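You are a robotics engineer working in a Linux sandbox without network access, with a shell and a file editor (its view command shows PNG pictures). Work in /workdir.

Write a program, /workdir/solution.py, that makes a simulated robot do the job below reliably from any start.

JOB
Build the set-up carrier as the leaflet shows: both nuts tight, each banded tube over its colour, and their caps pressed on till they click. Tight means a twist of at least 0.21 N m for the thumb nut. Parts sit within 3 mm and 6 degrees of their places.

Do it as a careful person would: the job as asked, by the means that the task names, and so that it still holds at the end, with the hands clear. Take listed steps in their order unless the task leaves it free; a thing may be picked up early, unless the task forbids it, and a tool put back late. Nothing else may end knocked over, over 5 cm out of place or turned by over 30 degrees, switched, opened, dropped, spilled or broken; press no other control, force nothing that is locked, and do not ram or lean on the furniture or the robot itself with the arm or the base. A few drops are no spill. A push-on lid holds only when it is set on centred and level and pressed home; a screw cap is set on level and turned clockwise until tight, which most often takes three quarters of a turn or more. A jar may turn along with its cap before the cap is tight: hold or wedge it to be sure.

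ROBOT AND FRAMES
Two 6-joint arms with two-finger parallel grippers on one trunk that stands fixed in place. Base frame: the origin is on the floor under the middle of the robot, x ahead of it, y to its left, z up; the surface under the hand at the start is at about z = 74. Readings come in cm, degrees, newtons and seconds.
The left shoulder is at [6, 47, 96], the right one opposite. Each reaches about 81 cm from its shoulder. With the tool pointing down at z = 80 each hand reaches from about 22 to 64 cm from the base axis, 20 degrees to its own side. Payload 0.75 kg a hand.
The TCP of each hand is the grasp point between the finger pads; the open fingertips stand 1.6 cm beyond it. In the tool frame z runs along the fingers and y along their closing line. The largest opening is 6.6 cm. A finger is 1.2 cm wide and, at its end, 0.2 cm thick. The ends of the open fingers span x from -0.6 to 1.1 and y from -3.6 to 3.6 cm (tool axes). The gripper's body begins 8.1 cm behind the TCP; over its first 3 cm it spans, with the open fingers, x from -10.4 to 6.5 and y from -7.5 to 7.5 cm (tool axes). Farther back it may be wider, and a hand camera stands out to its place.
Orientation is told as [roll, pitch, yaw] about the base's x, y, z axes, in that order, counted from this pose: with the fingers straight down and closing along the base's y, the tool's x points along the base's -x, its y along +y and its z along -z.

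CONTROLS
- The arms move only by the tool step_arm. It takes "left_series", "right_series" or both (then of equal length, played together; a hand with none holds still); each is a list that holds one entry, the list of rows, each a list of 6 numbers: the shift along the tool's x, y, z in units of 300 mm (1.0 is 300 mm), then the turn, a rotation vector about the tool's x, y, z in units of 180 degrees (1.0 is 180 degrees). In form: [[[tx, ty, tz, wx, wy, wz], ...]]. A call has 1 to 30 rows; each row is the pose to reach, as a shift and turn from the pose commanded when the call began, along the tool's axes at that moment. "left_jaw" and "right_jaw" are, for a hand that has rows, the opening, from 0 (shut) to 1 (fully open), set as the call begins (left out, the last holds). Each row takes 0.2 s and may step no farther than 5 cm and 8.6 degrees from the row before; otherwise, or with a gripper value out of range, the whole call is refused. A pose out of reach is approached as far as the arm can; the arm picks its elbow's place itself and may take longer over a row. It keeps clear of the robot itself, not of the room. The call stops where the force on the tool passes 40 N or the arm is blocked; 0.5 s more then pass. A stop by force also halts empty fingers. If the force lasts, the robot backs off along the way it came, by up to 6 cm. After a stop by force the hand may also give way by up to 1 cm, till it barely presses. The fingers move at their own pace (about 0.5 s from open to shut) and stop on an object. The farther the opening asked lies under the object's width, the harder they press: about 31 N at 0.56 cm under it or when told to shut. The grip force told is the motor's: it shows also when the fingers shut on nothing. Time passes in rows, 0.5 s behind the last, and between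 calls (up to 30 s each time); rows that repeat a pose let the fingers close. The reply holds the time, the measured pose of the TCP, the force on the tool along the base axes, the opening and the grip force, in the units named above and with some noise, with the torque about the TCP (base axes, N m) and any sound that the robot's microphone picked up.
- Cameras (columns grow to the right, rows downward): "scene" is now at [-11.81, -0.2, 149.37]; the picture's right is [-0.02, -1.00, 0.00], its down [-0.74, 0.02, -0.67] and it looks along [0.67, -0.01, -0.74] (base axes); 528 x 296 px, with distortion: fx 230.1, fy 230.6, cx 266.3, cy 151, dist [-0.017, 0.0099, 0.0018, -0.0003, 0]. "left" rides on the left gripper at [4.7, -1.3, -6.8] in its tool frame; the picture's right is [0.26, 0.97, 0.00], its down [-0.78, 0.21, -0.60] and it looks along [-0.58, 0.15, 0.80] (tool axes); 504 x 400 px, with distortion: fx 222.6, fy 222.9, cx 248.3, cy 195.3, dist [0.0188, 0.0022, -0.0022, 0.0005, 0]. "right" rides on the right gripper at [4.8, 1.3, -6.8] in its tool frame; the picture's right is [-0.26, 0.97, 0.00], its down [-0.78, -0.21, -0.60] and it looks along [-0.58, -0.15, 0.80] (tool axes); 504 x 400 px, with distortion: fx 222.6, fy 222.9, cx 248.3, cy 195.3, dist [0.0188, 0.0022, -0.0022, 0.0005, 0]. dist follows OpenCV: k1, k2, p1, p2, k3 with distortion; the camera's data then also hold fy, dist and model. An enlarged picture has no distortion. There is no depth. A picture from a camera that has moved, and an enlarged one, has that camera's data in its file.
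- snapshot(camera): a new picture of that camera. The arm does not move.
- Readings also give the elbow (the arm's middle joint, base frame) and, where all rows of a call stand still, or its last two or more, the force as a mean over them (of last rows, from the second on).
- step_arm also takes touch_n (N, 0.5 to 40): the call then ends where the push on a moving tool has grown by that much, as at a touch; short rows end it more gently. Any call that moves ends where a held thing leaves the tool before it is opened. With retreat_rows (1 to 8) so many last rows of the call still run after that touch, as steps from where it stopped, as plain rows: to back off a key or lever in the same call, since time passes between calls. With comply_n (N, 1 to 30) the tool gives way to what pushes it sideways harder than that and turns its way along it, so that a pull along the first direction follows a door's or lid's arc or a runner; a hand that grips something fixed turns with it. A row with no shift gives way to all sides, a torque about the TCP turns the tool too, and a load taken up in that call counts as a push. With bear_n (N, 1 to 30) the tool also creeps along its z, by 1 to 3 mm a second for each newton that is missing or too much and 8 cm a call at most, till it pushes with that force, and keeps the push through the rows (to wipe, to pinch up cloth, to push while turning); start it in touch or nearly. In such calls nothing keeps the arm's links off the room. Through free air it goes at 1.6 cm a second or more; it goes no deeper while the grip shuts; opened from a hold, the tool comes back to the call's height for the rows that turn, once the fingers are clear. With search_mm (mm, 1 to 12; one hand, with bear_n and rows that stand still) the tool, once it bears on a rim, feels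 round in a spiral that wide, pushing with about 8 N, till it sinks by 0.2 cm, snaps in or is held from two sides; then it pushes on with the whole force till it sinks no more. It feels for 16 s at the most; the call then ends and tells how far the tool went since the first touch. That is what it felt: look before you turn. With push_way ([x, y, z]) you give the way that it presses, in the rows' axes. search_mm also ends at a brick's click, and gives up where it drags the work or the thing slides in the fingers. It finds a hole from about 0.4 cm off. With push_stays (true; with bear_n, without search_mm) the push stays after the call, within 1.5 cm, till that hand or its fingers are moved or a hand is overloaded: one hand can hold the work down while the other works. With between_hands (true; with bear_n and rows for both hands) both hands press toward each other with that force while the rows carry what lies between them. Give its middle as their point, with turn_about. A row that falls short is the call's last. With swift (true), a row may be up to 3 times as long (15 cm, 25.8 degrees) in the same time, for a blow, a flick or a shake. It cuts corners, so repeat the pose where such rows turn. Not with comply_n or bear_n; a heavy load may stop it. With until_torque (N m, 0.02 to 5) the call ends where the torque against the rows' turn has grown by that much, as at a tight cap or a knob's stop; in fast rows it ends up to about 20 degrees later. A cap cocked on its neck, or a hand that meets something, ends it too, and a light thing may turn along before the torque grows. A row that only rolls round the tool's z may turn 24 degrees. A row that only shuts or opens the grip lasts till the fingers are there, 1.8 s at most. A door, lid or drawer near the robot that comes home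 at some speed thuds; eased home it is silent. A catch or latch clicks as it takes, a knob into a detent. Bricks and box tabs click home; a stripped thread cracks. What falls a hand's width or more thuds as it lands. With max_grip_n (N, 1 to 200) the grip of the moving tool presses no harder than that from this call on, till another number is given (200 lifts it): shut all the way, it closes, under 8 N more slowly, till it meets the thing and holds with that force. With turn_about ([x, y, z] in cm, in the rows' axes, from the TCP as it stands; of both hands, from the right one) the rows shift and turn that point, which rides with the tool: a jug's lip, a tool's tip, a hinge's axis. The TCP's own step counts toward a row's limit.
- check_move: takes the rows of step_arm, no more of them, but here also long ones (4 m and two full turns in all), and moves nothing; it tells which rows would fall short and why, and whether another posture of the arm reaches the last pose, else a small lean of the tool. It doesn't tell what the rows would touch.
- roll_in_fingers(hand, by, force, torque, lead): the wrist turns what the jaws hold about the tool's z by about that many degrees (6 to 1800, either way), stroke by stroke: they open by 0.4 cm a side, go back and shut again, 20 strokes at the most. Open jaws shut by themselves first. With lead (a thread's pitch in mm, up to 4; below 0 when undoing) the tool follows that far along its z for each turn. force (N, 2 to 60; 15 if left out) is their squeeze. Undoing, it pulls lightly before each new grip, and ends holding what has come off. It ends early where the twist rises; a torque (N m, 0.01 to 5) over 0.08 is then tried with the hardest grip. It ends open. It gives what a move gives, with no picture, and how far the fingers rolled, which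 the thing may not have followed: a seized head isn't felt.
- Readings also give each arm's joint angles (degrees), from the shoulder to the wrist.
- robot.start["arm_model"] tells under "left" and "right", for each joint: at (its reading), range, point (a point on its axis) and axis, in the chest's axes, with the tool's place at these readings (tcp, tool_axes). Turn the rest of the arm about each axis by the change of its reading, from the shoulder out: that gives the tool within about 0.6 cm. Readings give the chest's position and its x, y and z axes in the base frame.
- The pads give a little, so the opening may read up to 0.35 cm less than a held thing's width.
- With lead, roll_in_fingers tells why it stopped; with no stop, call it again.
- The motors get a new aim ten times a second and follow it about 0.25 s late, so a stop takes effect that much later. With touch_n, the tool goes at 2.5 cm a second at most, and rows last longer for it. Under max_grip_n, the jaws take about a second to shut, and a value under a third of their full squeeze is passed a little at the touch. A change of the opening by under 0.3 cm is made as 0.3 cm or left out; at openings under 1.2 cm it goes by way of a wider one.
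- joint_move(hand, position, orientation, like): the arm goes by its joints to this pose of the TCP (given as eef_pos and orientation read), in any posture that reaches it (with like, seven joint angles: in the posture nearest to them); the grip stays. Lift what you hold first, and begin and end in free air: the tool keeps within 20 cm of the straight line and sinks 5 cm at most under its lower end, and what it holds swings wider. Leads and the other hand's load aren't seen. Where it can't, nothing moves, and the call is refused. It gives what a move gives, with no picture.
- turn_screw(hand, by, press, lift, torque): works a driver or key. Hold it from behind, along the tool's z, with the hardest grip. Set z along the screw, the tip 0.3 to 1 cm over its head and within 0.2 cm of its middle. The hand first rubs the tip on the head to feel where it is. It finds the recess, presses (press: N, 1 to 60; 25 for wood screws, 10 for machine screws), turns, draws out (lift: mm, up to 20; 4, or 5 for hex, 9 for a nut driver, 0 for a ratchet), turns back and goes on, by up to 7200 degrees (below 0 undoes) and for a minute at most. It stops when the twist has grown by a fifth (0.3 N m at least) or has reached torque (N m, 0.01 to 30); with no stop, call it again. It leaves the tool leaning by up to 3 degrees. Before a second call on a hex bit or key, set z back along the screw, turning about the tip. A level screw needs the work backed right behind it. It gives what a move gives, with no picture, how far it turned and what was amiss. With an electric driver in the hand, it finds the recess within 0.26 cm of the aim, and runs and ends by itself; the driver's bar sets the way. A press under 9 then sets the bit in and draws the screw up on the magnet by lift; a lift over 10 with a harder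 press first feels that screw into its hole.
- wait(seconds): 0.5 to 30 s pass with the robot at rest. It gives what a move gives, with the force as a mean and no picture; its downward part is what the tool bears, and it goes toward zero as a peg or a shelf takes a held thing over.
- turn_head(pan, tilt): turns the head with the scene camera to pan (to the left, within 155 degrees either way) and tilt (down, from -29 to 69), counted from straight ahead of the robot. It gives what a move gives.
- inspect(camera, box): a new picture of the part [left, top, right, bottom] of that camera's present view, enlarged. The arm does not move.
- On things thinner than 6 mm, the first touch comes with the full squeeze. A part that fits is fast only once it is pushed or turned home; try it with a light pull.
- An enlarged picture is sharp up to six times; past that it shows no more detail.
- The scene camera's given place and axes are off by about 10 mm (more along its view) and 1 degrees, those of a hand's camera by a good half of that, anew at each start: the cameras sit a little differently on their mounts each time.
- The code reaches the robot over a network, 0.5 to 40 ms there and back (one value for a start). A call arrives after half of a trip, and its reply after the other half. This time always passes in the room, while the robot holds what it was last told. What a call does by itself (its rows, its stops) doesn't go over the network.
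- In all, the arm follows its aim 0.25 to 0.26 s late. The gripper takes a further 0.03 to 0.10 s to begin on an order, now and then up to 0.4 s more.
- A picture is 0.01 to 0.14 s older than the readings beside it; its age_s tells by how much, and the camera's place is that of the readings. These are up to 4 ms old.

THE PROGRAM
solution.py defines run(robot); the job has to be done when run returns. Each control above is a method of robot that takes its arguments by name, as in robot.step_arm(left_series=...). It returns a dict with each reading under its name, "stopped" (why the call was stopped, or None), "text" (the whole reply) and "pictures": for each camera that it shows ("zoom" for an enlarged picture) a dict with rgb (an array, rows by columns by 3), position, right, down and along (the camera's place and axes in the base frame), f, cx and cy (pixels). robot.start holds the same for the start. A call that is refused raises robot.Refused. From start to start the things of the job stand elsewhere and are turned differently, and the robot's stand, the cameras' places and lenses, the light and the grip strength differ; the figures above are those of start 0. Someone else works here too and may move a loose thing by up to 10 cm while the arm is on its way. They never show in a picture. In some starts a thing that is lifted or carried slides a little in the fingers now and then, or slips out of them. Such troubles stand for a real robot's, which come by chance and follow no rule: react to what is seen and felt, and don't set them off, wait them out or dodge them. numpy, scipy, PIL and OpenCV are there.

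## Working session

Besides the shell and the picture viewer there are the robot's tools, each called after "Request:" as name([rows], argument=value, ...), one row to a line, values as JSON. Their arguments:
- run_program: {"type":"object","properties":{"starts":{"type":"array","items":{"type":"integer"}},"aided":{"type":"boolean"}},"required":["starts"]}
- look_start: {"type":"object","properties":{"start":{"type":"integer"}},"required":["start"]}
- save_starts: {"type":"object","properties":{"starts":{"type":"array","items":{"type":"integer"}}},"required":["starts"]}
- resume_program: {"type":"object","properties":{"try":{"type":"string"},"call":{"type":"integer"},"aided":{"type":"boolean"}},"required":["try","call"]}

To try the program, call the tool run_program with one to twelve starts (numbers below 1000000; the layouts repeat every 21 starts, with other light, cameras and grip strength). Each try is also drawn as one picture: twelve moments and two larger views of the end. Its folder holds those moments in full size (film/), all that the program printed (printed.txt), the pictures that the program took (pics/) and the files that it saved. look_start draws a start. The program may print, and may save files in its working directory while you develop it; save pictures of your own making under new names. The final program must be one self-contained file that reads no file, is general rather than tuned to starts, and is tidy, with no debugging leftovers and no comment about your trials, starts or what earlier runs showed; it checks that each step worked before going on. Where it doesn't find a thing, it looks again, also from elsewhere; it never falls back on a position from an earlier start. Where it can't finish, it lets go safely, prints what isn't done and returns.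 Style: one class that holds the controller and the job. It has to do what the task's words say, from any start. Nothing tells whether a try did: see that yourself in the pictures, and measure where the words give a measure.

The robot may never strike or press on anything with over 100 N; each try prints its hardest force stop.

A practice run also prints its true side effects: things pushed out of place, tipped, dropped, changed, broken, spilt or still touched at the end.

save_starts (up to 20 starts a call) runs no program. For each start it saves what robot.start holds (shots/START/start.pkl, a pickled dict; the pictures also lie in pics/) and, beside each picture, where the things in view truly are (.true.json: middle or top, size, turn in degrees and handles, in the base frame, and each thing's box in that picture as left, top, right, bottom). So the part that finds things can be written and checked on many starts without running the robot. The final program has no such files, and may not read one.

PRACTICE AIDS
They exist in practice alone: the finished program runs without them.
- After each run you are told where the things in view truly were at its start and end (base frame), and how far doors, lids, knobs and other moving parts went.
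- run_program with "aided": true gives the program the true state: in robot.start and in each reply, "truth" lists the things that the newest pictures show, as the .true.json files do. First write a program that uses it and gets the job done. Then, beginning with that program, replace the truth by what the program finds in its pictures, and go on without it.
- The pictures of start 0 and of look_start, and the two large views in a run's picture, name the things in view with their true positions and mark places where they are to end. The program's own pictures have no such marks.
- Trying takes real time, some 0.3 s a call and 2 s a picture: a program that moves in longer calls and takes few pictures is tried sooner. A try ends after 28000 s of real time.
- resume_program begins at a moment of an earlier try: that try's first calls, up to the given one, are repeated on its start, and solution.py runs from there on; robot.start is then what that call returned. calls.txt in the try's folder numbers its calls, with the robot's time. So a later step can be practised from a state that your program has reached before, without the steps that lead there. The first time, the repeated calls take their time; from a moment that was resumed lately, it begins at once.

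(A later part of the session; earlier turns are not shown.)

```bash
cd /workdir && cat src/b_core.py
```

```text
class CarrierBuilder:
    """The controller for both arms and the job."""

    def __init__(self, robot):
        self.robot = robot
        self.failures = (RuntimeError, ValueError, robot.Refused)
        self.reading = robot.start
        self.clicked = False
        self.random = np.random.RandomState(0)
        self.origin = frame((52, 0, BOARD_HEIGHT))  # The working frame in the base frame.
        self.board = np.eye(4)  # The kit board in the working frame.
        self.head_fix = np.eye(4)
        self.balance = {}
        self.shunned = []  # Poses that have been tried, so that the next attempt differs.
        self.doubts = []
        self.plate = Bag(kind="plate", pose=frame(PLATE_REST), place="rest")
        self.tubes = [Bag(kind="tube", pose=frame((x, y, 0)), place="holder") for x, y in HOLDERS]
        self.parts = [self.plate] + self.tubes
        self.left, self.right = self.arms = [self.make_arm("left", 1), self.make_arm("right", -1)]

    # ---- Readings and calibration

    def make_arm(self, name, sign):
        """An arm's state holds its joint offsets, its camera's mounting error and the board's shift."""
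        start = self.robot.start
        model, chest = start["arm_model"][name], frame(start["chest position"], np.array(start["chest axes"]).T)
        axes = squared(chest[:3, :3] @ np.array(model["tool_axes"]).T)
        spread = np.r_[np.array([1.5, 0.8, 0.8, 3, 1.5, 2]) * DEG, [0.6] * 3, [0.6 * DEG] * 3, 1.8, 1.5, 0.4]
        arm = Bag(name=name, sign=sign, zero=np.array(model["at"])[JOINTS] * DEG,
                  limits=np.array(model["range"])[JOINTS] * DEG, points=apply(chest, model["point"])[JOINTS],
                  axes=unit(np.array(model["axis"])[JOINTS] @ chest[:3, :3].T),
                  tool=frame(apply(chest, model["tcp"]), axes), state=np.zeros(15), cov=np.diag(spread ** 2),
                  mount=inverse(frame(start[name + "_eef_pos"], axes)) @ make_view(start["pictures"][name]).pose,
                  moves=0, held=None, grip=None, source=None, parked=False)
        self.read_arm(arm)
        arm.command, arm.seen_at = arm.q - lag(arm.q), arm.q
        return arm

    def read_arm(self, arm):
        def value(key):
            return np.array(self.reading[f"{arm.name}_{key}"])
        pose = frame(value("eef_pos"), Rotation.from_euler("xyz", value("orientation") * DEG).as_matrix() @ DOWN)
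        arm.q = polish(arm, pose, value("joint angles")[JOINTS] * DEG)
        arm.opening, arm.force, arm.torque = float(value("opening")), value("wrist_force"), value("wrist_torque")

    def call(self, control, **arguments):
        reply = getattr(self.robot, control)(**arguments)
        self.clicked |= any(sound in reply["text"].partition("heard")[2] for sound in ("snap", "click"))
        if "left_eef_pos" in reply:
            self.reading = reply
            for arm in self.arms:
                self.read_arm(arm)
                if arm.held:
                    arm.held.pose = self.tool(arm) @ arm.grip
        return reply

    def tool(self, arm, q=None, state=None):
        """Where the tool truly is at these readings."""
        state = arm.state if state is None else state
        return shifted(inverse(self.origin) @ chain(arm, (arm.q if q is None else q) + state[:6])[0], state[12:])

    def camera(self, arm, q, state):
        return self.tool(arm, q, state) @ nudged(arm.mount, state[6:12])

    def joints(self, arm, pose):
        """The readings at which the tool truly has this pose."""
        return angles(arm, self.origin @ shifted(pose, -arm.state[12:])) - arm.state[:6]

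    def shoulder(self, arm):
        return apply(inverse(self.origin), arm.points[1]) + arm.state[12:]

    def heading(self, arm, point):
        way = np.asarray(point) - self.shoulder(arm)
        return np.arctan2(way[1], way[0]) / DEG

    def stretch(self, arm, pose):
        return length(pose[:3, 3] - HAND * pose[:3, 2] - self.shoulder(arm))

    @staticmethod
    def learn(arm, effect, info, twist):
        """Kalman update from a fit that has moved a pose, which depends on the state, by a twist."""
        spread = effect @ arm.cov @ effect.T
        arm.state = arm.state + arm.cov @ effect.T @ np.linalg.solve(spread, twist)
        arm.cov = np.linalg.inv(np.linalg.inv(arm.cov) + effect.T @ info @ effect)

    def fit_camera(self, sights, guess, cov, tries=1):
        """Finds the pose of a camera, common to all the sights (view, edges from an eye)."""
        prior = np.linalg.inv(cov)

        def descend(pose, spans, edges):
            for span in spans:
                for view, _ in sights:
                    view.pose = pose
                matches = np.vstack([match_edges(view, rows, span, pose[:3, 3])
                                     for (view, _), rows in zip(sights, edges)])
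                matches[:, :6] *= -1
                fit = solve_edges(matches, prior, gap(guess, pose))
                pose = fit.pose = nudged(pose, fit.twist)
            miss = gap(pose, guess)
            fit.score = fit.found - 0.25 * fit.sought - 0.3 * miss @ prior @ miss
            return fit

        best = guess
        if tries > 1:
            coarse = [model(guess[:3, 3])[::3] * [1, 1, 1, 3, 3, 3, 1, 1] for _, model in sights]
            fits = [descend(nudged(guess, min(i, 1) * np.linalg.cholesky(cov) @ self.random.randn(6)),
                            (18, 12, 8, 5, 3), coarse) for i in range(tries)]
            top = max(fits, key=lambda f: f.score)
            for _ in range(min(tries, 30)):
                scatter = np.linalg.cholesky(np.linalg.inv(top.info / (4 * top.found + 1) + prior))
                fit = descend(nudged(top.pose, scatter @ self.random.randn(6)), (7, 5, 4, 3), coarse)
                top = max(top, fit, key=lambda f: f.score)
            best = top.pose
        return descend(best, (6, 4, 3, 2, 2), [model(best[:3, 3]) for _, model in sights])

    def body(self):
        """The robot's platform and the feet of the arms."""
        base = inverse(self.origin)
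        return [block(-30, 19, -65, 65, 0, 83.5, base)] + [block(-3, 15, y - 9, y + 9, 0, 99, base) for y in (47, -47)]

    def fixed_solids(self):
        solids = [block(*BOARD, TABLE - 5, 0, self.board), block(-3.6, 3.6, -17.5, 17.5, 0, BED)]
        solids += [block(x - 1.8, x + 1.8, y - 1.8, y + 1.8, 0, 2.2, self.board) for x, y in HOLDERS]
        solids += [block(-17.6, -9.4, y - 0.5, y + 0.5, 0, 1.4, self.board) for y in (12.4, -12.4)]
        for kind, places in (("pin", PINS), ("stud", STUDS)):
            solids += [s for y in places for s in part_solids(kind, frame((0, y, BED)))]
        return solids + self.body()

    def solids(self, *but):
        return self.fixed_solids() + [s for part in self.parts if not any(part is other for other in but)
                                      for s in part_solids(part.kind, part.pose)]

    def board_edges(self, eye):
        near = apply(inverse(self.board), eye)
        rows = [oblong(-21.42, 11.45, -34.94, 34.94, 0, near), oblong(-20.91, -19.3, -7.5, 7.5, 0.02)]
        rows += [oblong(x - 1.77, x + 1.77, y - 1.77, y + 1.77, 2.2, near) for x, y in HOLDERS]
        rows = moved(self.board, np.vstack(rows))
        return np.vstack([rows, part_edges("plate", self.plate.pose, eye)]) if self.plate.place == "rest" else rows

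    def carrier_edges(self, eye):
        rows = [line((3.57, -17.5, BED), (3.57, 17.5, BED)), line((-2.81, -16.5, BED), (-2.81, 16.5, BED))]
        for side in (1, -1):
            end = side * 17.47
            rows += [line((-3.5, end, BED), (3.5, end, BED), 1 if side * eye[1] < 17.5 else 0.2),
                     line((-3.5, side * 16.5, BED), (-2.9, side * 16.5, BED))]
            rows += [line((-3.63, y + side * 2.02, 0.6), (-3.63, y + side * 2.02, 1.5)) for y in PINS]
        if self.plate.place == "set":
            rows += [oblong(*PLATE_SIZE[:4], PLATE_SEAT + z) + PLATE_PLAY * np.eye(8)[7] for z in (0, 0.6)]
        else:
            rows += [part_edges("pin", frame((0, y, BED)), eye) for y in PINS]
        rows += [part_edges("stud", frame((0, y, BED)), eye) for y in STUDS]
        return np.vstack(rows + [part_edges("cup", p.pose, eye) for p in self.parts if (p.kind, p.place) == ("cup", "set")])

    def landmarks(self, view, eye, board=True):
        """The edges of the carrier, and of the kit board, that can be seen from an eye."""
        rows = np.vstack([self.carrier_edges(eye), self.board_edges(eye)]) if board else self.carrier_edges(eye)
        rows = rows[unit(rows[:, :3] - eye) @ view.pose[:3, 2] > 0.45]
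        return rows[~pierced(self.solids() + view.fingers, rows[:, :3], eye, inset=0.05)]

    def move_origin(self, by):
        back = inverse(by)
        self.origin, self.board, self.head_fix = self.origin @ by, back @ self.board, back @ self.head_fix
        for arm in self.arms:
            arm.state[12:] = back[:3, :3] @ arm.state[12:]
        for part in self.parts:
            if part.place == "held" or (np.abs(part.pose[:2, 3]) > (3.6, 17.5)).any():
                part.pose = back @ part.pose

    def follow_carrier(self, view, guess, cov, score):
        """Takes the working frame along if the picture beats a score with the carrier slid on the board."""
        slides = [np.r_[0, 0.3, 0, 0, 0, 0]]
        slides += [np.r_[1, 0, 0, 0, 0, -1 / y] * (0.02 + 0.2 * ramp(view.tool[1, 3] / y, -1, 1)) for y in STUDS]
        effect = np.stack([np.r_[s[:3] + np.cross(s[3:], guess[:3, 3]), s[3:]] for s in slides], 1)
        loose = effect @ effect.T + np.diag(np.repeat([0.02, 0.2 * DEG], 3) ** 2)
        rows = self.landmarks(view, guess[:3, 3], False)
        alone = max((self.fit_camera([(view, lambda eye: rows)], nudged(guess, effect @ (along, across, across)), loose)
                     for along, across in ((0, 0), (1, 1), (1, -1), (-1, 1), (-1, -1), (0, 2.5), (0, -2.5), (0, 4), (0, -4))),
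                    key=lambda f: f.score)
        if alone.share < 0.55 or alone.sought < 80 or length(gap(alone.pose, guess)[:3]) < 0.14:
            return False
        by = nudged(np.eye(4), effect.T @ np.linalg.solve(loose, gap(guess, alone.pose)) @ slides)
        self.move_origin(by)
        view.fingers = finger_solids(inverse(by) @ view.tool, view.opening)
        both = self.fit_camera([(view, lambda eye: self.landmarks(view, eye))], inverse(by) @ guess, cov)
        if both.score > score:
            return True
        self.move_origin(inverse(by))
        return False

    def set_balance(self, name, view):
        """White balance from the grey board."""
        x, y = np.mgrid[-18:11:1.0, -34:35:1.0].reshape(2, -1)
        points = np.c_[x, y, 0 * x]
        uv, inside = project(view, points)
        uv = uv[inside][~pierced(self.solids() + view.fingers, points[inside], view.pose[:3, 3])]
        if len(uv) > 150:
            grey = pixels(view.rgb, uv) + 1
            self.balance[name] = np.array([0.96, 1, 1.05]) / np.median(grey / grey[:, 1:2], axis=0)
        view.balance = self.balance.get(name, np.ones(3))

    def snap(self, arm):
        """A hand camera's picture, once the arm has come to rest."""
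        for _ in range(4):
            was = self.tool(arm)
            self.call("wait", seconds=0.5)
            if length(gap(self.tool(arm), was)[:3]) < 0.12:
                break
        view = make_view(self.call("snapshot", camera=arm.name)["pictures"][arm.name])
        view.q, view.opening = arm.q, arm.opening
        return view

    def look(self, arm, view=None, tries=1):
        """A hand camera's picture, placed by the kit's edges; it also refines the arm's calibration."""
        view = view or self.snap(arm)
        drift = 0.02 + 0.06 * min(np.abs(view.q - arm.seen_at).max() / (20 * DEG), 1)
        arm.cov[:6, :6] += np.diag((drift * DEG * np.array([0.5, 0.7, 0.7, 1, 1, 1])) ** 2)
        arm.seen_at = view.q
        guess = self.place_view(arm, view)
        effect = np.stack([gap(self.camera(arm, view.q, arm.state + 1e-4 * e), guess) / 1e-4 for e in np.eye(15)], 1)
        cov, sights = effect @ arm.cov @ effect.T, [(view, lambda eye: self.landmarks(view, eye))]
        fit = self.fit_camera(sights, guess, cov, tries)
        if tries == 1 and fit.share < 0.85 and fit.sought > 100:
            jolted = self.fit_camera(sights, guess, cov + effect @ JOLT @ effect.T, 8)
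            better = fit.score + 8 + 0.03 * fit.sought
            if abs(view.tool[0, 3]) < 8 and self.follow_carrier(view, guess, cov, max(better, jolted.score + 3)):
                guess = self.place_view(arm, view)
                fit = self.fit_camera(sights, guess, cov)
            elif jolted.share > 0.55 and jolted.score > better + 0.05 * fit.sought:
                fit, arm.cov = jolted, arm.cov + JOLT
        if fit.share > 0.35:
            self.learn(arm, effect, fit.info, gap(fit.pose, guess))
        view.fit = fit
        self.place_view(arm, view)
        self.set_balance(arm.name, view)
        return view

    def place_view(self, arm, view):
        view.pose, view.tool = self.camera(arm, view.q, arm.state), self.tool(arm, view.q)
        view.fingers = finger_solids(view.tool, view.opening)
        return view.pose

    def calibrate(self, arm):
        """Finds the camera's mounting from the fingers, then the joints' offsets from the kit."""
        views = []
        for x, y, z, swing, lean, jaw in ((-11, 7, 19, 20, 5, 6.6), (-7, 14, 18, -35, 12, 6.6), (-14, 16, 19, 45, 0, 3),
                                          (-16, 4, 16, 0, 25, 4.5), (-6, 6, 16, 10, 20, 6.6)):
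            place = np.array([x, y * arm.sign, z], float)
            self.travel(arm, self.within_reach(arm, place, self.heading(arm, place) + swing * arm.sign, lean), jaw)
            views.append(self.snap(arm))
        sights = [(view, lambda eye, view=view: finger_edges(view.opening)) for view in views]
        fit = self.fit_camera(sights, arm.mount, arm.cov[6:12, 6:12], 60)
        self.learn(arm, np.eye(15)[6:12], fit.info / 4, gap(fit.pose, arm.mount))
        state, cov = arm.state, arm.cov
        for first in range(len(views)):
            arm.state, arm.cov = state.copy(), cov.copy()
            shares = [self.look(arm, view, 20 if i else 200).fit.share
                      for i, view in enumerate(views[first:] + views[:first])]
            if fit.share > 0.5 and sorted(shares)[1] > 0.45:
                return
        raise RuntimeError(f"the {arm.name} hand's camera does not make out the kit")

    # ---- Moving

    def play(self, arm, commands, jaw=None, **options):
        """Sends commanded joint angles as rows; tells whether they all ran."""
        for first in range(0, len(commands), 30):
            back = inverse(chain(arm, arm.command)[0])
            rows = [gap(back @ chain(arm, c)[0], np.eye(4)) / np.repeat([30, np.pi], 3)
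                    for c in commands[first:first + 30]]
            options[arm.name + "_series"] = [np.array(rows).tolist()]
            if jaw is not None:
                options[arm.name + "_jaw"] = float(np.clip(jaw / 6.6, 0, 1))
            stopped = self.call("step_arm", **options)["stopped"]
            arm.command = commands[first:first + 30][-1]
            if stopped or np.abs(arm.q - lag(arm.q) - arm.command).max() > 12 * DEG:
                arm.command, arm.moves = arm.q - lag(arm.q), 0
                return False
        return True

    def follow(self, arm, waypoints, pace=3.0, jaw=None, rest=0, free=True, spin=6.0, **options):
        """Leads the joints through waypoints, commanding each ahead by its sag and friction."""
        arm.parked = False
        commands, q, way = [], arm.q, np.zeros(6)
        for goal in waypoints:
            stages = [chain(arm, q + (goal - q) * t)[0] for t in np.linspace(0, 1, 5)]
            steps = np.array([gap(b, a) for a, b in zip(stages, stages[1:])]).reshape(4, 2, 3)
            n = int(4 * (np.linalg.norm(steps, axis=2) / [pace, spin * DEG]).max()) + 1
            way = np.clip((goal - q) / (0.06 * DEG), -1, 1)
            commands += [stage - lag(stage, way) for stage in np.linspace(q, goal, n + 1)[1:]]
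            q = goal
        first = gap(chain(arm, commands[0])[0], chain(arm, arm.command)[0])
        n = int(max(length(first[:3]) / 4.5, length(first[3:]) / (7.5 * DEG))) + 1
        commands = [arm.command + (commands[0] - arm.command) * i / n for i in range(1, n)] + commands
        done = self.play(arm, commands + commands[-1:] * rest, jaw, **options)
        if done and free:
            arm.moves += 1
            arm.command = arm.command + max(0.35, 1 / arm.moves) * np.abs(way) * (arm.q - q)
        return done

    def glide(self, arm, pose, pace=1.5, **options):
        """Moves the tool along a straight line."""
        start = self.tool(arm)
        way = gap(pose, start)
        n = int(length(way[:3]) / (0.95 * pace)) + 1
        return self.follow(arm, [self.joints(arm, nudged(start, way * (i + 1) / n)) for i in range(n)], pace, **options)

    def settle(self, arm, pose, point=(0, 0, 1), across=0.1, along=0.15, angle=1.0, rounds=10):
        """Corrects until a point that rides with the tool is where the pose puts it."""
        for i in range(rounds + 1):
            now = self.tool(arm)
            miss, twist = apply(pose, point) - apply(now, point), gap(pose, now)[3:]
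            slack = 1 + 0.1 * i
            if length(miss[:2]) < across * slack and abs(miss[2]) < along * slack and length(twist) < angle * DEG * slack:
                return True
            if i == rounds:
                break
            if length(twist) > 0.8 * angle * DEG:
                goal = self.joints(arm, pose)
            else:
                jac = np.stack([apply(self.tool(arm, arm.q + 1e-4 * e), point) - apply(now, point)
                                for e in np.eye(6)[:3]], 1) / 1e-4
                goal = arm.q + np.r_[np.linalg.solve(jac.T @ jac + np.eye(3), jac.T @ miss), 0, 0, 0]
            self.follow(arm, [goal])
        return False

    def set_jaw(self, arm, opening, rows=4, **options):
        self.play(arm, [arm.command] * rows, opening, **options)

    def press(self, arm, point, force=31):
        """Bears straight down at a point of the tool, through the joints' give, up to a click or that force."""
        pose, jac = chain(arm, arm.q)
        give = -(jac[2] + np.cross(jac[3:].T, pose[:3, :3] @ point)[:, 2]) / STIFFNESS
        rest, start = arm.command, apply(pose, point)
        for push in range(4, force + 9, 4):
            if not self.play(arm, [rest + give * (push - 2)] + [rest + give * push] * 2):
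                return
            stray = length((apply(chain(arm, arm.q)[0], point) - start)[:2])
            if self.clicked or arm.force[2] > force or stray > 0.45:
                break
        self.play(arm, [rest + give * push * share for share in (0.75, 0.5, 0.25, 0)])

    @staticmethod
    def clearance(arm, poses, opening, solids, load=None):
        """The room that each ball of the hand, and of its load, has at each of the poses."""
        balls, poses = hand_balls(opening, arm.sign), np.asarray(poses)
        if load is not None:
            balls = np.vstack([balls, load])
        points = balls[:, :3] @ poses[:, :3, :3].transpose(0, 2, 1) + poses[:, None, :3, 3]
        leaflet = 17 + 0.25 * points[..., 2] - points[..., 0] + np.maximum(np.abs(points[..., 1]) - 26, 0)
        return np.minimum(distance(solids, points), np.minimum(leaflet, points[..., 2] - TABLE)) - balls[:, 3]

    @staticmethod
    def load(arm):
        if not arm.held:
            return None
        if arm.held.kind == "plate":
            points = [(x, y, 0) for x in (-2.8, 0, 2.8) for y in np.linspace(-17, 17, 24)]
        else:
            r, top = max(SHAPES[arm.held.kind].drums)[0], height(arm.held.kind)
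            levels = np.linspace(-HOLDS[arm.held.kind].slide, top, int(top / 1.3) + 2)
            points = np.vstack([ring(0, 0, z, r)[::4, :3] for z in levels])
        return np.c_[apply(arm.grip, points), np.zeros(len(points))]

    def reaches(self, arm, pose, spare=0.4):
        if not 16 < self.stretch(arm, pose) < REACH - spare:
            return False
        q = self.joints(arm, pose)
        return bool((q > arm.limits[:, 0] + 5 * DEG).all() and (q < arm.limits[:, 1] - 5 * DEG).all()
                    and q[4] > 15 * DEG and abs(q[3]) < 85 * DEG)

    def within_reach(self, arm, place, yaw, lean):
        return self.drawn_in(arm, frame(place, leaning(yaw, lean)))

    def drawn_in(self, arm, pose):
        """The pose, brought back towards the shoulder as far as the reach demands."""
        back = unit((self.shoulder(arm) - pose[:3, 3]) * [1, 1, 0])
        while self.stretch(arm, pose) > REACH:
            pose = shifted(pose, 0.25 * back)
        return pose

    def travel(self, arm, pose, jaw=None):
        """Goes to a pose over the lowest way that is clear, with the other arm out of the way."""
        self.park(self.left if arm is self.right else self.right)
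        for room in (1.2, 3.5, 5.0):
            self.holding(arm)
            if self.cross(arm, pose, jaw, room):
                return
        raise RuntimeError(f"the {arm.name} arm's way is blocked")

    def cross(self, arm, pose, jaw=None, room=1.2):
        start, solids, load = self.tool(arm), self.solids(arm.held), self.load(arm)
        opening = max(arm.opening, jaw or 0)
        need = min(1.8, self.clearance(arm, [start, pose], opening, solids, load).min() - 0.1)
        if length(start[:2, 3] - pose[:2, 3]) > 4:
            need = max(need, room)
        for level in np.arange(min(start[2, 3], pose[2, 3], 33), 34, 1.5):
            ends = [self.drawn_in(arm, shifted(p, Z * (level - p[2, 3]))) if level > p[2, 3] else p
                    for p in (start, pose)]
            a, b = (self.joints(arm, p) for p in ends)
            passed = [self.tool(arm, a + (b - a) * t) for t in np.linspace(0, 1, 30)]
            if self.clearance(arm, passed, opening, solids, load).min() > need:
                break
        legs = [[self.joints(arm, nudged(p, gap(to, p) * t)) for t in np.linspace(0, 1, int(abs(to - p)[2, 3] / 2) + 2)[1:]]
                if to is not p else [] for p, to in ((start, ends[0]), (ends[1], pose))]
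        if not self.follow(arm, legs[0] + [b] + legs[1], jaw=jaw, rest=1):
            return False
        if length(gap(pose, self.tool(arm))[:3]) > 0.8:
            self.follow(arm, [self.joints(arm, pose)])
        return True

    def park(self, arm):
        if not arm.parked:
            self.cross(arm, inverse(self.origin) @ frame((28, 50 * arm.sign, 100), DOWN))
            arm.parked = True

    # ---- The head camera

    def head_view(self, points=None):
        """The head camera's picture, enlarged round the given points."""
        if points is None:
            self.scene = make_view(self.call("snapshot", camera="scene")["pictures"]["scene"])
            return self.scene
        uv = project(self.scene, apply(inverse(self.head_fix), points))[0]
        half = np.maximum(np.ptp(uv, axis=0) / self.scene.size, 1 / 6).max() * self.scene.size / 2
        centre = np.clip((uv.min(0) + uv.max(0)) / 2, half, self.scene.size - half)
        box = np.clip(np.r_[centre - half, centre + half], 0, np.tile(self.scene.size, 2))
        view = make_view(self.call("inspect", camera="scene", box=[int(v) for v in box])["pictures"]["zoom"])
        view.given, view.pose = view.pose, self.head_fix @ view.pose
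        return view

    def head_look(self, x0, x1, y0, y1, top=6):
        """An enlarged picture of an area with both hands clear, placed by the kit's edges."""
        for arm in self.arms:
            self.park(arm)
        view = self.head_view(np.array([(x, y, z) for x in (x0, x1) for y in (y0, y1) for z in (TABLE, top)]))
        cov = np.diag(np.repeat([0.3, 0.15 * DEG], 3) ** 2)
        view.fit = self.fit_camera([(view, lambda eye: self.landmarks(view, eye))], view.pose, cov)
        view.pose = view.fit.pose
        self.set_balance("scene", view)
        return view

    def likely_places(self, rows, level):
        """Likely shifts and turns of edges that lie about a level, from the head's picture as seen from above."""
        x, y = np.mgrid[-47:48:0.5, -75:75:0.5]
        uv = project(self.scene, apply(inverse(self.head_fix), np.dstack([x, y, np.full_like(x, level)])))[0]
        above = cv2.remap(self.scene.layers, uv.astype(np.float32), None, cv2.INTER_LINEAR,
                          borderMode=cv2.BORDER_REPLICATE)
        slopes = [np.minimum(np.linalg.norm(np.gradient(above, axis=i), axis=2), 12) for i in (0, 1)]
        eye, guesses = apply(self.head_fix, self.scene.pose[:3, 3]), []
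        for yaw in np.arange(-30, 31, 2) * DEG:
            seen = moved(frame(axes=turn(Z * yaw)), rows)
            flat = eye + (seen[:, :3] - eye) * ((level - eye[2]) / (seen[:, 2] - eye[2]))[:, None]
            low, score = flat[:, :2].min(0) - 1, 0
            cells = np.rint(2 * (flat[:, :2] - low)).astype(int)
            for i in (0, 1):
                stencil = np.zeros(cells.max(0) + 3, np.float32)
                np.add.at(stencil, tuple(cells.T), np.abs(seen[:, 4 - i]))
                stencil = cv2.GaussianBlur(stencil, (0, 0), 1) - cv2.GaussianBlur(stencil, (0, 0), 4)
                score = score + cv2.matchTemplate(slopes[i], stencil, cv2.TM_CCORR)
            i, j = np.unravel_index(score.argmax(), score.shape)
            guesses.append((score.max(), frame((x[i, j] - low[0], y[i, j] - low[1], 0), turn(Z * yaw))))
        return [pose for _, pose in sorted(guesses, key=lambda g: -g[0])]

    def find_board(self):
        for arm in self.arms:
            start = chain(arm, arm.q)[0]
            over = shifted(start, Z * max(0, 101 - start[2, 3]))
            self.follow(arm, [angles(arm, over), angles(arm, frame((28, 50 * arm.sign, 100), DOWN))], jaw=6.6)
            arm.parked = True
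        corners = np.array([(x, y, 0) for x in (-26, 16) for y in (-40, 40)])
        for pan, dip in ((0, 52), (0, 45), (20, 52), (-20, 52)):
            self.call("turn_head", pan=pan, tilt=dip)
            self.call("wait", seconds=0.5)
            self.head_fix = inverse(self.origin)
            head = self.head_fix @ self.head_view().pose
            for guess in self.likely_places(self.landmarks(Bag(pose=head, fingers=[]), head[:3, 3]), BED)[:2]:
                self.head_fix = inverse(self.origin @ guess)
                view = self.head_view(corners)
                swing = np.eye(6)
                swing[:3, 3:] = np.cross(view.pose[:3, 3], np.eye(3))
                cov = swing @ np.diag(np.repeat([0.8, 1.2 * DEG], 3) ** 2) @ swing.T
                cov[:3, :3] += 2.5 ** 2 * np.outer(view.pose[:3, 2], view.pose[:3, 2])
                fit = self.fit_camera([(view, lambda eye: self.landmarks(view, eye))], view.pose, cov, 40)
                if fit.share > 0.5:
                    self.head_fix = fit.pose @ inverse(view.given)
                    board, eye = inverse(self.head_fix), view.given[:3, 3]
                    place = eye + (board[:3, 3] - eye) * (eye[2] - BOARD_HEIGHT) / (eye[2] - board[2, 3])
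                    reach = np.sqrt(length(board[:3, 3] - eye) ** 2 - (eye[2] - BOARD_HEIGHT) ** 2)
                    place[:2] = (place[:2] + eye[:2] + unit(place[:2] - eye[:2]) * reach) / 2
                    self.origin = frame(place, turn(Z * np.arctan2(-board[0, 1], board[1, 1])))
                    return
        raise RuntimeError("the kit board is not to be seen")
```

```bash
cd /workdir && cat src/c_parts.py
```

```text
    # ---- Finding and measuring parts

    def support(self, x, y):
        """The height at which a loose part would stand."""
        u, v, _ = np.moveaxis(apply(inverse(self.board), np.stack([x, y, 0 * x], -1)), -1, 0)
        floor = np.where((u > BOARD[0]) & (u < BOARD[1]) & (np.abs(v) < BOARD[3]), 0.0, TABLE)
        floor = np.where((np.abs(x) < 3.6) & (np.abs(y) < 17.5), BED, floor)
        over = apply(inverse(self.plate.pose), np.stack([x, y, floor], -1))
        on_plate = (np.abs(over[..., :2]) < (2.8, 17)).all(-1) & (self.plate.place != "held")
        return np.where(on_plate, self.plate.pose[2, 3] + 0.6, floor)

    def screens(self, view, kind, but=None):
        """What can hide a part of this kind without having its colour."""
        alike = ("cup", "nut") if kind in ("cup", "nut") else (kind,)
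        return self.fixed_solids()[1:] + view.fingers + [
            s for p in self.parts if p is not but and p.kind not in alike for s in part_solids(p.kind, p.pose)]

    @staticmethod
    def cover(view, points, solids, image):
        """For each row of points: the share of the visible ones that have the colour, and the share that is visible."""
        uv, seen = project(view, points)
        colour = pixels(image, uv) * seen
        likely = (colour.mean(1) > 0.15) | (len(points) == 1)
        seen[likely] &= ~pierced(solids, points[likely].reshape(-1, 3), view.pose[:3, 3],
                                 inset=-0.15).reshape(-1, points.shape[1])
        return likely * (colour * seen).sum(1) / (seen.sum(1) + 0.12 * (~seen).sum(1)), seen.mean(1)

    def spot(self, view, kind, area, but=None):
        """The most likely centre of a part of this kind in an area, apart from the known parts, or None."""
        image = tint(view, kind).copy()
        for part in self.parts:
            if part is not but and part.kind in ("cup", "nut", "cap") and (part.kind == "cap") == (kind == "cap"):
                image[silhouette(view, part.kind, part.pose, 0.3)] *= 0.35 if kind == "cup" else 0
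        x, y = np.mgrid[area[0]:area[1]:0.4, area[2]:area[3]:0.4].reshape(2, -1)
        centres = np.c_[x, y, self.support(x, y) + height(kind) / 2]
        score = self.cover(view, centres[:, None] + filling(kind), self.screens(view, kind, but), image)[0]
        best = (score > score.max() - 0.02) & (np.linalg.norm(centres - centres[score.argmax()], axis=1) < 2)
        return centres[best].mean(0) if score.max() > (0.6 if kind == "cup" else 0.4) else None

    def fit_part(self, part, views, start, guess, prior, spans=(10, 7, 5, 3, 2.5, 2.5), coarse=2):
        """Lays a part's edges on the pictures; the first, coarse rounds go by its outline and colour."""
        kind, centre = part.kind, frame(apply(inverse(part.pose), middle(part)))
        pose, guess = start @ centre, guess @ centre
        others, solids = [], self.solids(part)
        for view in views:
            sight = view.pose[:3, 3] + np.outer(np.linspace(0, 1, 60), pose[:3, 3] - view.pose[:3, 3])
            near = 18 if kind == "plate" else 2.5 + height(kind) / 2
            others.append([s for s in solids if ((sight > s.low - near) & (sight < s.high + near)).all(1).any()]
                          + view.fingers)
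        for i, span in enumerate(spans):
            own, matches = part_solids(kind, pose @ inverse(centre)), []
            for view, solids in zip(views, others):
                eye, layers = view.pose[:3, 3], None
                rows = part_edges(kind, pose @ inverse(centre), eye)
                rows = rows[~pierced(own[:2 if kind == "cup" else None] + solids, rows[:, :3], eye, inset=0.02)]
                if i < coarse and kind in ("cup", "nut", "cap"):
                    aside = 0.12 * unit(np.cross(rows[:, 3:6], rows[:, :3] - eye))
                    rows = rows[pierced(own, rows[:, :3] + aside, eye, True) != pierced(own, rows[:, :3] - aside, eye, True)]
                    layers = 60 * cv2.GaussianBlur(tint(view, kind), (0, 0), 1)
                matches.append(match_edges(view, rows, span, pose[:3, 3], layers))
            fit = solve_edges(np.vstack(matches), prior, gap(guess, pose))
            pose = nudged(pose, fit.twist)
        fit.pose = pose @ inverse(centre)
        fit.spread = np.sqrt(np.diag(np.linalg.inv(fit.info + prior)))
        fit.score = (fit.share + self.overlap(part, views, fit.pose)) / 2 if kind in ("cup", "nut", "cap") else fit.share
        return fit

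    def overlap(self, part, views, pose):
        """How well a pose explains the part's colour round it, from 0 to 1."""
        both = either = 0.0
        for view in views:
            inner = silhouette(view, part.kind, pose)
            v, u = np.nonzero(silhouette(view, part.kind, pose, 0.7))
            uv = np.c_[u, v][self.random.permutation(len(u))[:700]]
            rays = unit(np.c_[(uv - view.centre) / view.focal, np.ones(len(uv))])
            points = apply(view.pose, rays * (length(apply(pose, Z * height(part.kind) / 2) - view.pose[:3, 3]) - 1))
            alike = [s for p in self.parts if p is not part and p.kind != "plate" for s in part_solids(p.kind, p.pose)
                     if (p.kind == "cap") == (part.kind == "cap")]
            uv = uv[~pierced(alike + view.fingers, points, view.pose[:3, 3], True, -0.1)
                    & ~pierced(self.screens(view, part.kind, part), points, view.pose[:3, 3])]
            colour, shape = pixels(tint(view, part.kind), uv), pixels(inner, uv)
            both, either = both + (colour * shape).sum(), either + np.maximum(colour, shape).sum()
        return both / (either + 5)

    def fit_loose(self, part, views):
        """The pose of a loose part near its last place: standing flat if that fits, else lying any way."""
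        kind, half = part.kind, height(part.kind) / 2
        shifts = np.mgrid[-1.8:1.9:0.3, -1.8:1.9:0.3, -1.2:1.3:0.3].reshape(3, -1).T
        points = (middle(part) + shifts)[:, None] + filling(kind)[::2] @ part.pose[:3, :3].T
        score = np.mean([self.cover(view, points, self.screens(view, kind, part), tint(view, kind))[0]
                         for view in views], 0) - 0.03 * np.linalg.norm(shifts * (1, 1, 2), axis=1)
        centre = middle(part) + shifts[score > score.max() - 0.02].mean(0)

        def attempt(place, axis, prior):
            pose = frame(place - half * axis, upright(axis))
            return self.fit_part(part, views, pose, pose, prior, (14, 10, 7, 5, 3, 2.5, 2.5), 3)

        eye, flats, lying = views[-1].pose[:3, 3], [], firmness(np.eye(3), (2, 2, 0.6), 30)
        if kind == "tube":
            return max((attempt(centre, unit(sign * part.pose[:3, 2] + pitch * Z), lying)
                        for sign in (1, -1) for pitch in (0, 0.2, -0.2)), key=lambda f: f.score)
        floors = set(self.support(*(centre[:2, None] + np.array([[-2, -2, 2, 2], [-2, 2, -2, 2]]))))
        for floor in floors:
            place = eye + (centre - eye) * (floor + half - eye[2]) / (centre[2] - eye[2])
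            fits = [attempt(place, axis, firmness(np.eye(3), (2, 2, 0.003), 0.03)) for axis in (Z, -Z)]
            flats += [fit for fit in fits if self.support(*fit.pose[:2, 3]) == floor]
        flat = max(flats, key=lambda f: f.score, default=Bag(score=0.0))
        if flat.score > (0.75 if floors == {0.0} else 0.92):
            return flat
        outward = [-X, X, -Y, Y][int(np.argmin(np.abs(centre[[0, 0, 1, 1]] - BOARD)))]
        axes = [turn(Z * swing * DEG) @ (Z * np.cos(lean * DEG) + outward * np.sin(lean * DEG))
                for lean, swings in ((15, (0,)), (35, (0, 90, 180, 270)), (60, (-40, 0, 40)),
                                     (90, range(0, 360, 45)), (180, (0,))) for swing in swings]
        fits = [attempt(centre, axis, lying) for axis in axes + [part.pose[:3, 2]]]
        best = max(fits, key=lambda f: f.score - 0.0003 * tilt(f.pose))
        return flat if flat.score > best.score - (0.08 if tilt(best.pose) < 7 else 0.03) else best

    def place_by(self, part, views):
        """Updates a loose part's pose from pictures; tells whether they show it."""
        fit = self.fit_loose(part, views)
        if fit.score > 0.5:
            part.pose, part.flat = fit.pose, abs(tilt(fit.pose) - 90) > 89.8
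        return fit.score > 0.5

    def confirm(self, tube, views):
        """Measures how a tube leans in its holder or cup; tells whether it is there."""
        seat = frame(tube.pose[:3, 3])
        foot = np.eye(6)
        foot[:3, 3:] = np.cross(np.eye(3), -Z * height("tube") / 2).T
        fit = self.fit_part(tube, views, tube.pose, seat, foot.T @ firmness(np.eye(3), (0.1, 0.1, 0.02), 1.5) @ foot)
        if fit.share > 0.4:
            tube.pose = frame(seat[:3, 3], upright(unit(apply(fit.pose, Z * height("tube")) - seat[:3, 3])))
        return fit.share > 0.4

    def forget(self, part):
        self.parts, part.place = [p for p in self.parts if p is not part], "lost"

    def shuns(self, pose):
        return sum(length((pose - other)[:3] * (1, 1, 1, 0.2)) < 0.7 for other in self.shunned)

    def loose(self, *kinds):
        return [part for part in self.parts if part.place == "loose" and part.kind in kinds]

    def discover(self, view, area, kind):
        """Adds the lacking parts of a kind that a picture shows in an area."""
        while sum(p.kind == kind for p in self.parts) < len(STUDS if kind == "nut" else PINS):
            centre = self.spot(view, kind, area)
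            if centre is None:
                break
            part = Bag(kind=kind, pose=frame(centre - Z * height(kind) / 2), place="loose", flat=True)
            self.place_by(part, [view])
            self.parts.append(part)

    def track(self, view, reach=28):
        """Follows the loose parts within reach of a camera that are no longer where they were."""
        for part in self.loose("cup", "nut", "cap"):
            was, kind = middle(part), part.kind
            if length(was - view.pose[:3, 3]) > reach:
                continue
            share, seen = self.cover(view, (was + filling(kind))[None], self.screens(view, kind), tint(view, kind))
            if seen[0] > 0.6 and share[0] < (0.45 if part.flat else 0.2):
                centre = self.spot(view, kind, np.repeat(was[:2], 2) + (-11, 11, -11, 11), part)
                if centre is None:
                    self.forget(part)
                else:
                    part.pose = frame(centre - Z * height(kind) / 2)
                    self.place_by(part, [view])

    def survey(self):
        """Brings the loose parts up to date with the head camera."""
        views = [(self.head_look(-26, 15, y0 - 2, y1 + 2), (-26, 15.5, y0, y1)) for y0, y1 in ((0, 39), (-39.5, 0.4))]
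        for view, _ in views:
            self.track(view, np.inf)
        for kind in ("cup", "nut", "cap"):
            for view, area in views:
                self.discover(view, area, kind)

    def find_tube(self, tube):
        """Looks for a tube that has got away, by its body and its band: in a free seat, standing or lying about."""
        half, solids = Z * height("tube") / 2, self.solids()[1:]
        band = np.vstack([ring(0, 0, z, 0.6)[::5, :3] for z in (6.5, 7, 7.5)]) - half
        finds = []
        for y0, y1 in ((-48, 0), (0, 48)):
            view = self.head_look(-28, 20, y0 - 6, y1 + 6, 13)
            rgb = view.rgb + 5
            banded = (ramp(np.linalg.norm(rgb / rgb.sum(2, keepdims=True) - tube.band / tube.band.sum(), axis=2), 0.16, 0.08)
                      * ramp(rgb.sum(2) / tube.band.sum(), 0.5, 0.7))
            x, y = np.mgrid[-25:19:0.8, y0:y1:0.8].reshape(2, -1)
            floor = np.c_[x, y, self.support(x, y)]
            choices = [(Z, apply(seat, half)[None]) for seat in self.free_seats() if y0 <= seat[1, 3] < y1]
            choices += [(Z, floor + half)] + [(turn(Z * yaw * DEG) @ X, floor + 1.25 * Z) for yaw in range(0, 360, 15)]
            for axis, centres in choices:
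                axes = upright(axis)
                score = self.cover(view, centres[:, None] + filling("tube") @ axes.T, solids, tint(view, "tube"))[0]
                dark = score > 0.5
                marked = self.cover(view, centres[dark, None] + band @ axes.T, solids, banded)[0]
                score[dark] = np.minimum(score[dark], 0.3 + marked)
                if score.max() > 0.5:
                    finds.append(Bag(seat=len(centres) == 1, score=score.max() + 0.1 * axis[2], view=view,
                                     pose=frame(centres[score.argmax()] - axes @ half, axes)))
        for find in sorted(finds, key=lambda f: self.shuns(f.pose) / 4 - f.score - 0.15 * f.seat)[:5]:
            tube.pose = find.pose
            if (self.confirm if find.seat else self.place_by)(tube, [find.view]):
                tube.place = "set" if find.seat else "loose"
                self.parts.append(tube)
                self.shunned.append(find.pose)
                return
        raise RuntimeError("a tube is not to be found")

    def find_plate(self):
        """Looks for the plate when it is not where it was: anywhere, and under the way that it is carried."""
        plate, flat = self.plate, frame(Z * PLATE_REST[2])
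        view = self.head_look(-28, 8, -30, 30, 8)
        self.head_view()
        starts = [place @ flat for place in self.likely_places(part_edges("plate", flat, view.pose[:3, 3]), 2.0)[:6]]
        starts += [frame((x, 0, 1.4)) for x in np.arange(-21, -4, 1.5)] + [frame(Z * z) for z in (PLATE_SEAT, 5, 7.2)]
        starts += [frame((x, 0, 2.5), turn(-Y * DEG * lean)) for x, lean in ((-6, 20), (-4.5, 40), (-3.5, 70))]
        prior = firmness(np.eye(3), (1.5, 1.5, 0.8), (3, 12, 3))
        fit = max((self.fit_part(plate, [view], start, start, prior, (18, 12, 8, 5, 3, 2.5)) for start in starts),
                  key=lambda f: f.share)
        if fit.share < 0.5:
            raise RuntimeError("the keeper plate is not to be found")
        plate.pose, plate.place = fit.pose, "loose"
        self.parts.append(plate)

    def search(self, kind):
        """Looks for a loose part of a kind: with the head, then farther out with each hand's camera."""
        self.survey()
        for x, y, swing in ((6, 8, 0), (8, 28, 30), (-8, 36, 70), (-22, 30, -30), (-20, 6, -20)):
            for arm in self.arms[::-1 if kind == "cap" else 1]:
                if self.loose(kind):
                    return
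                place = np.array([x - 4, y * arm.sign, 20.0])
                self.travel(arm, self.within_reach(arm, place, self.heading(arm, place) + swing * arm.sign, 5), 6.6)
                self.discover(self.look(arm), np.repeat([x, y * arm.sign], 2) + (-14, 14, -16, 16), kind)

    def match_colours(self):
        """The tubes in the order of the pins, by their bands and the colours on the carrier."""
        view = self.head_look(-5, 9, -33, 13, 11)

        def colour(points):
            points = points[~pierced(self.solids(), points, view.pose[:3, 3])]
            return np.median(pixels(view.rgb, project(view, points)[0]), axis=0) + 5 if len(points) else np.ones(3)

        label = np.vstack([line((-3.7, -1.7, z), (-3.7, 1.7, z), step=0.1)[:, :3] for z in (0.8, 1.05, 1.3)])
        band = np.vstack([ring(0, 0, z, 1.26)[:, :3] for z in (6.5, 7, 7.5)])
        labels = [colour(label + Y * y) for y in PINS]
        for tube in self.tubes:
            tube.band = colour(apply(tube.pose, band))
        unlike = [[length(rgb / rgb.sum() - tube.band / tube.band.sum()) ** 2 for tube in self.tubes] for rgb in labels]
        return [self.tubes[i] for i in linear_sum_assignment(unlike)[1]]
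```

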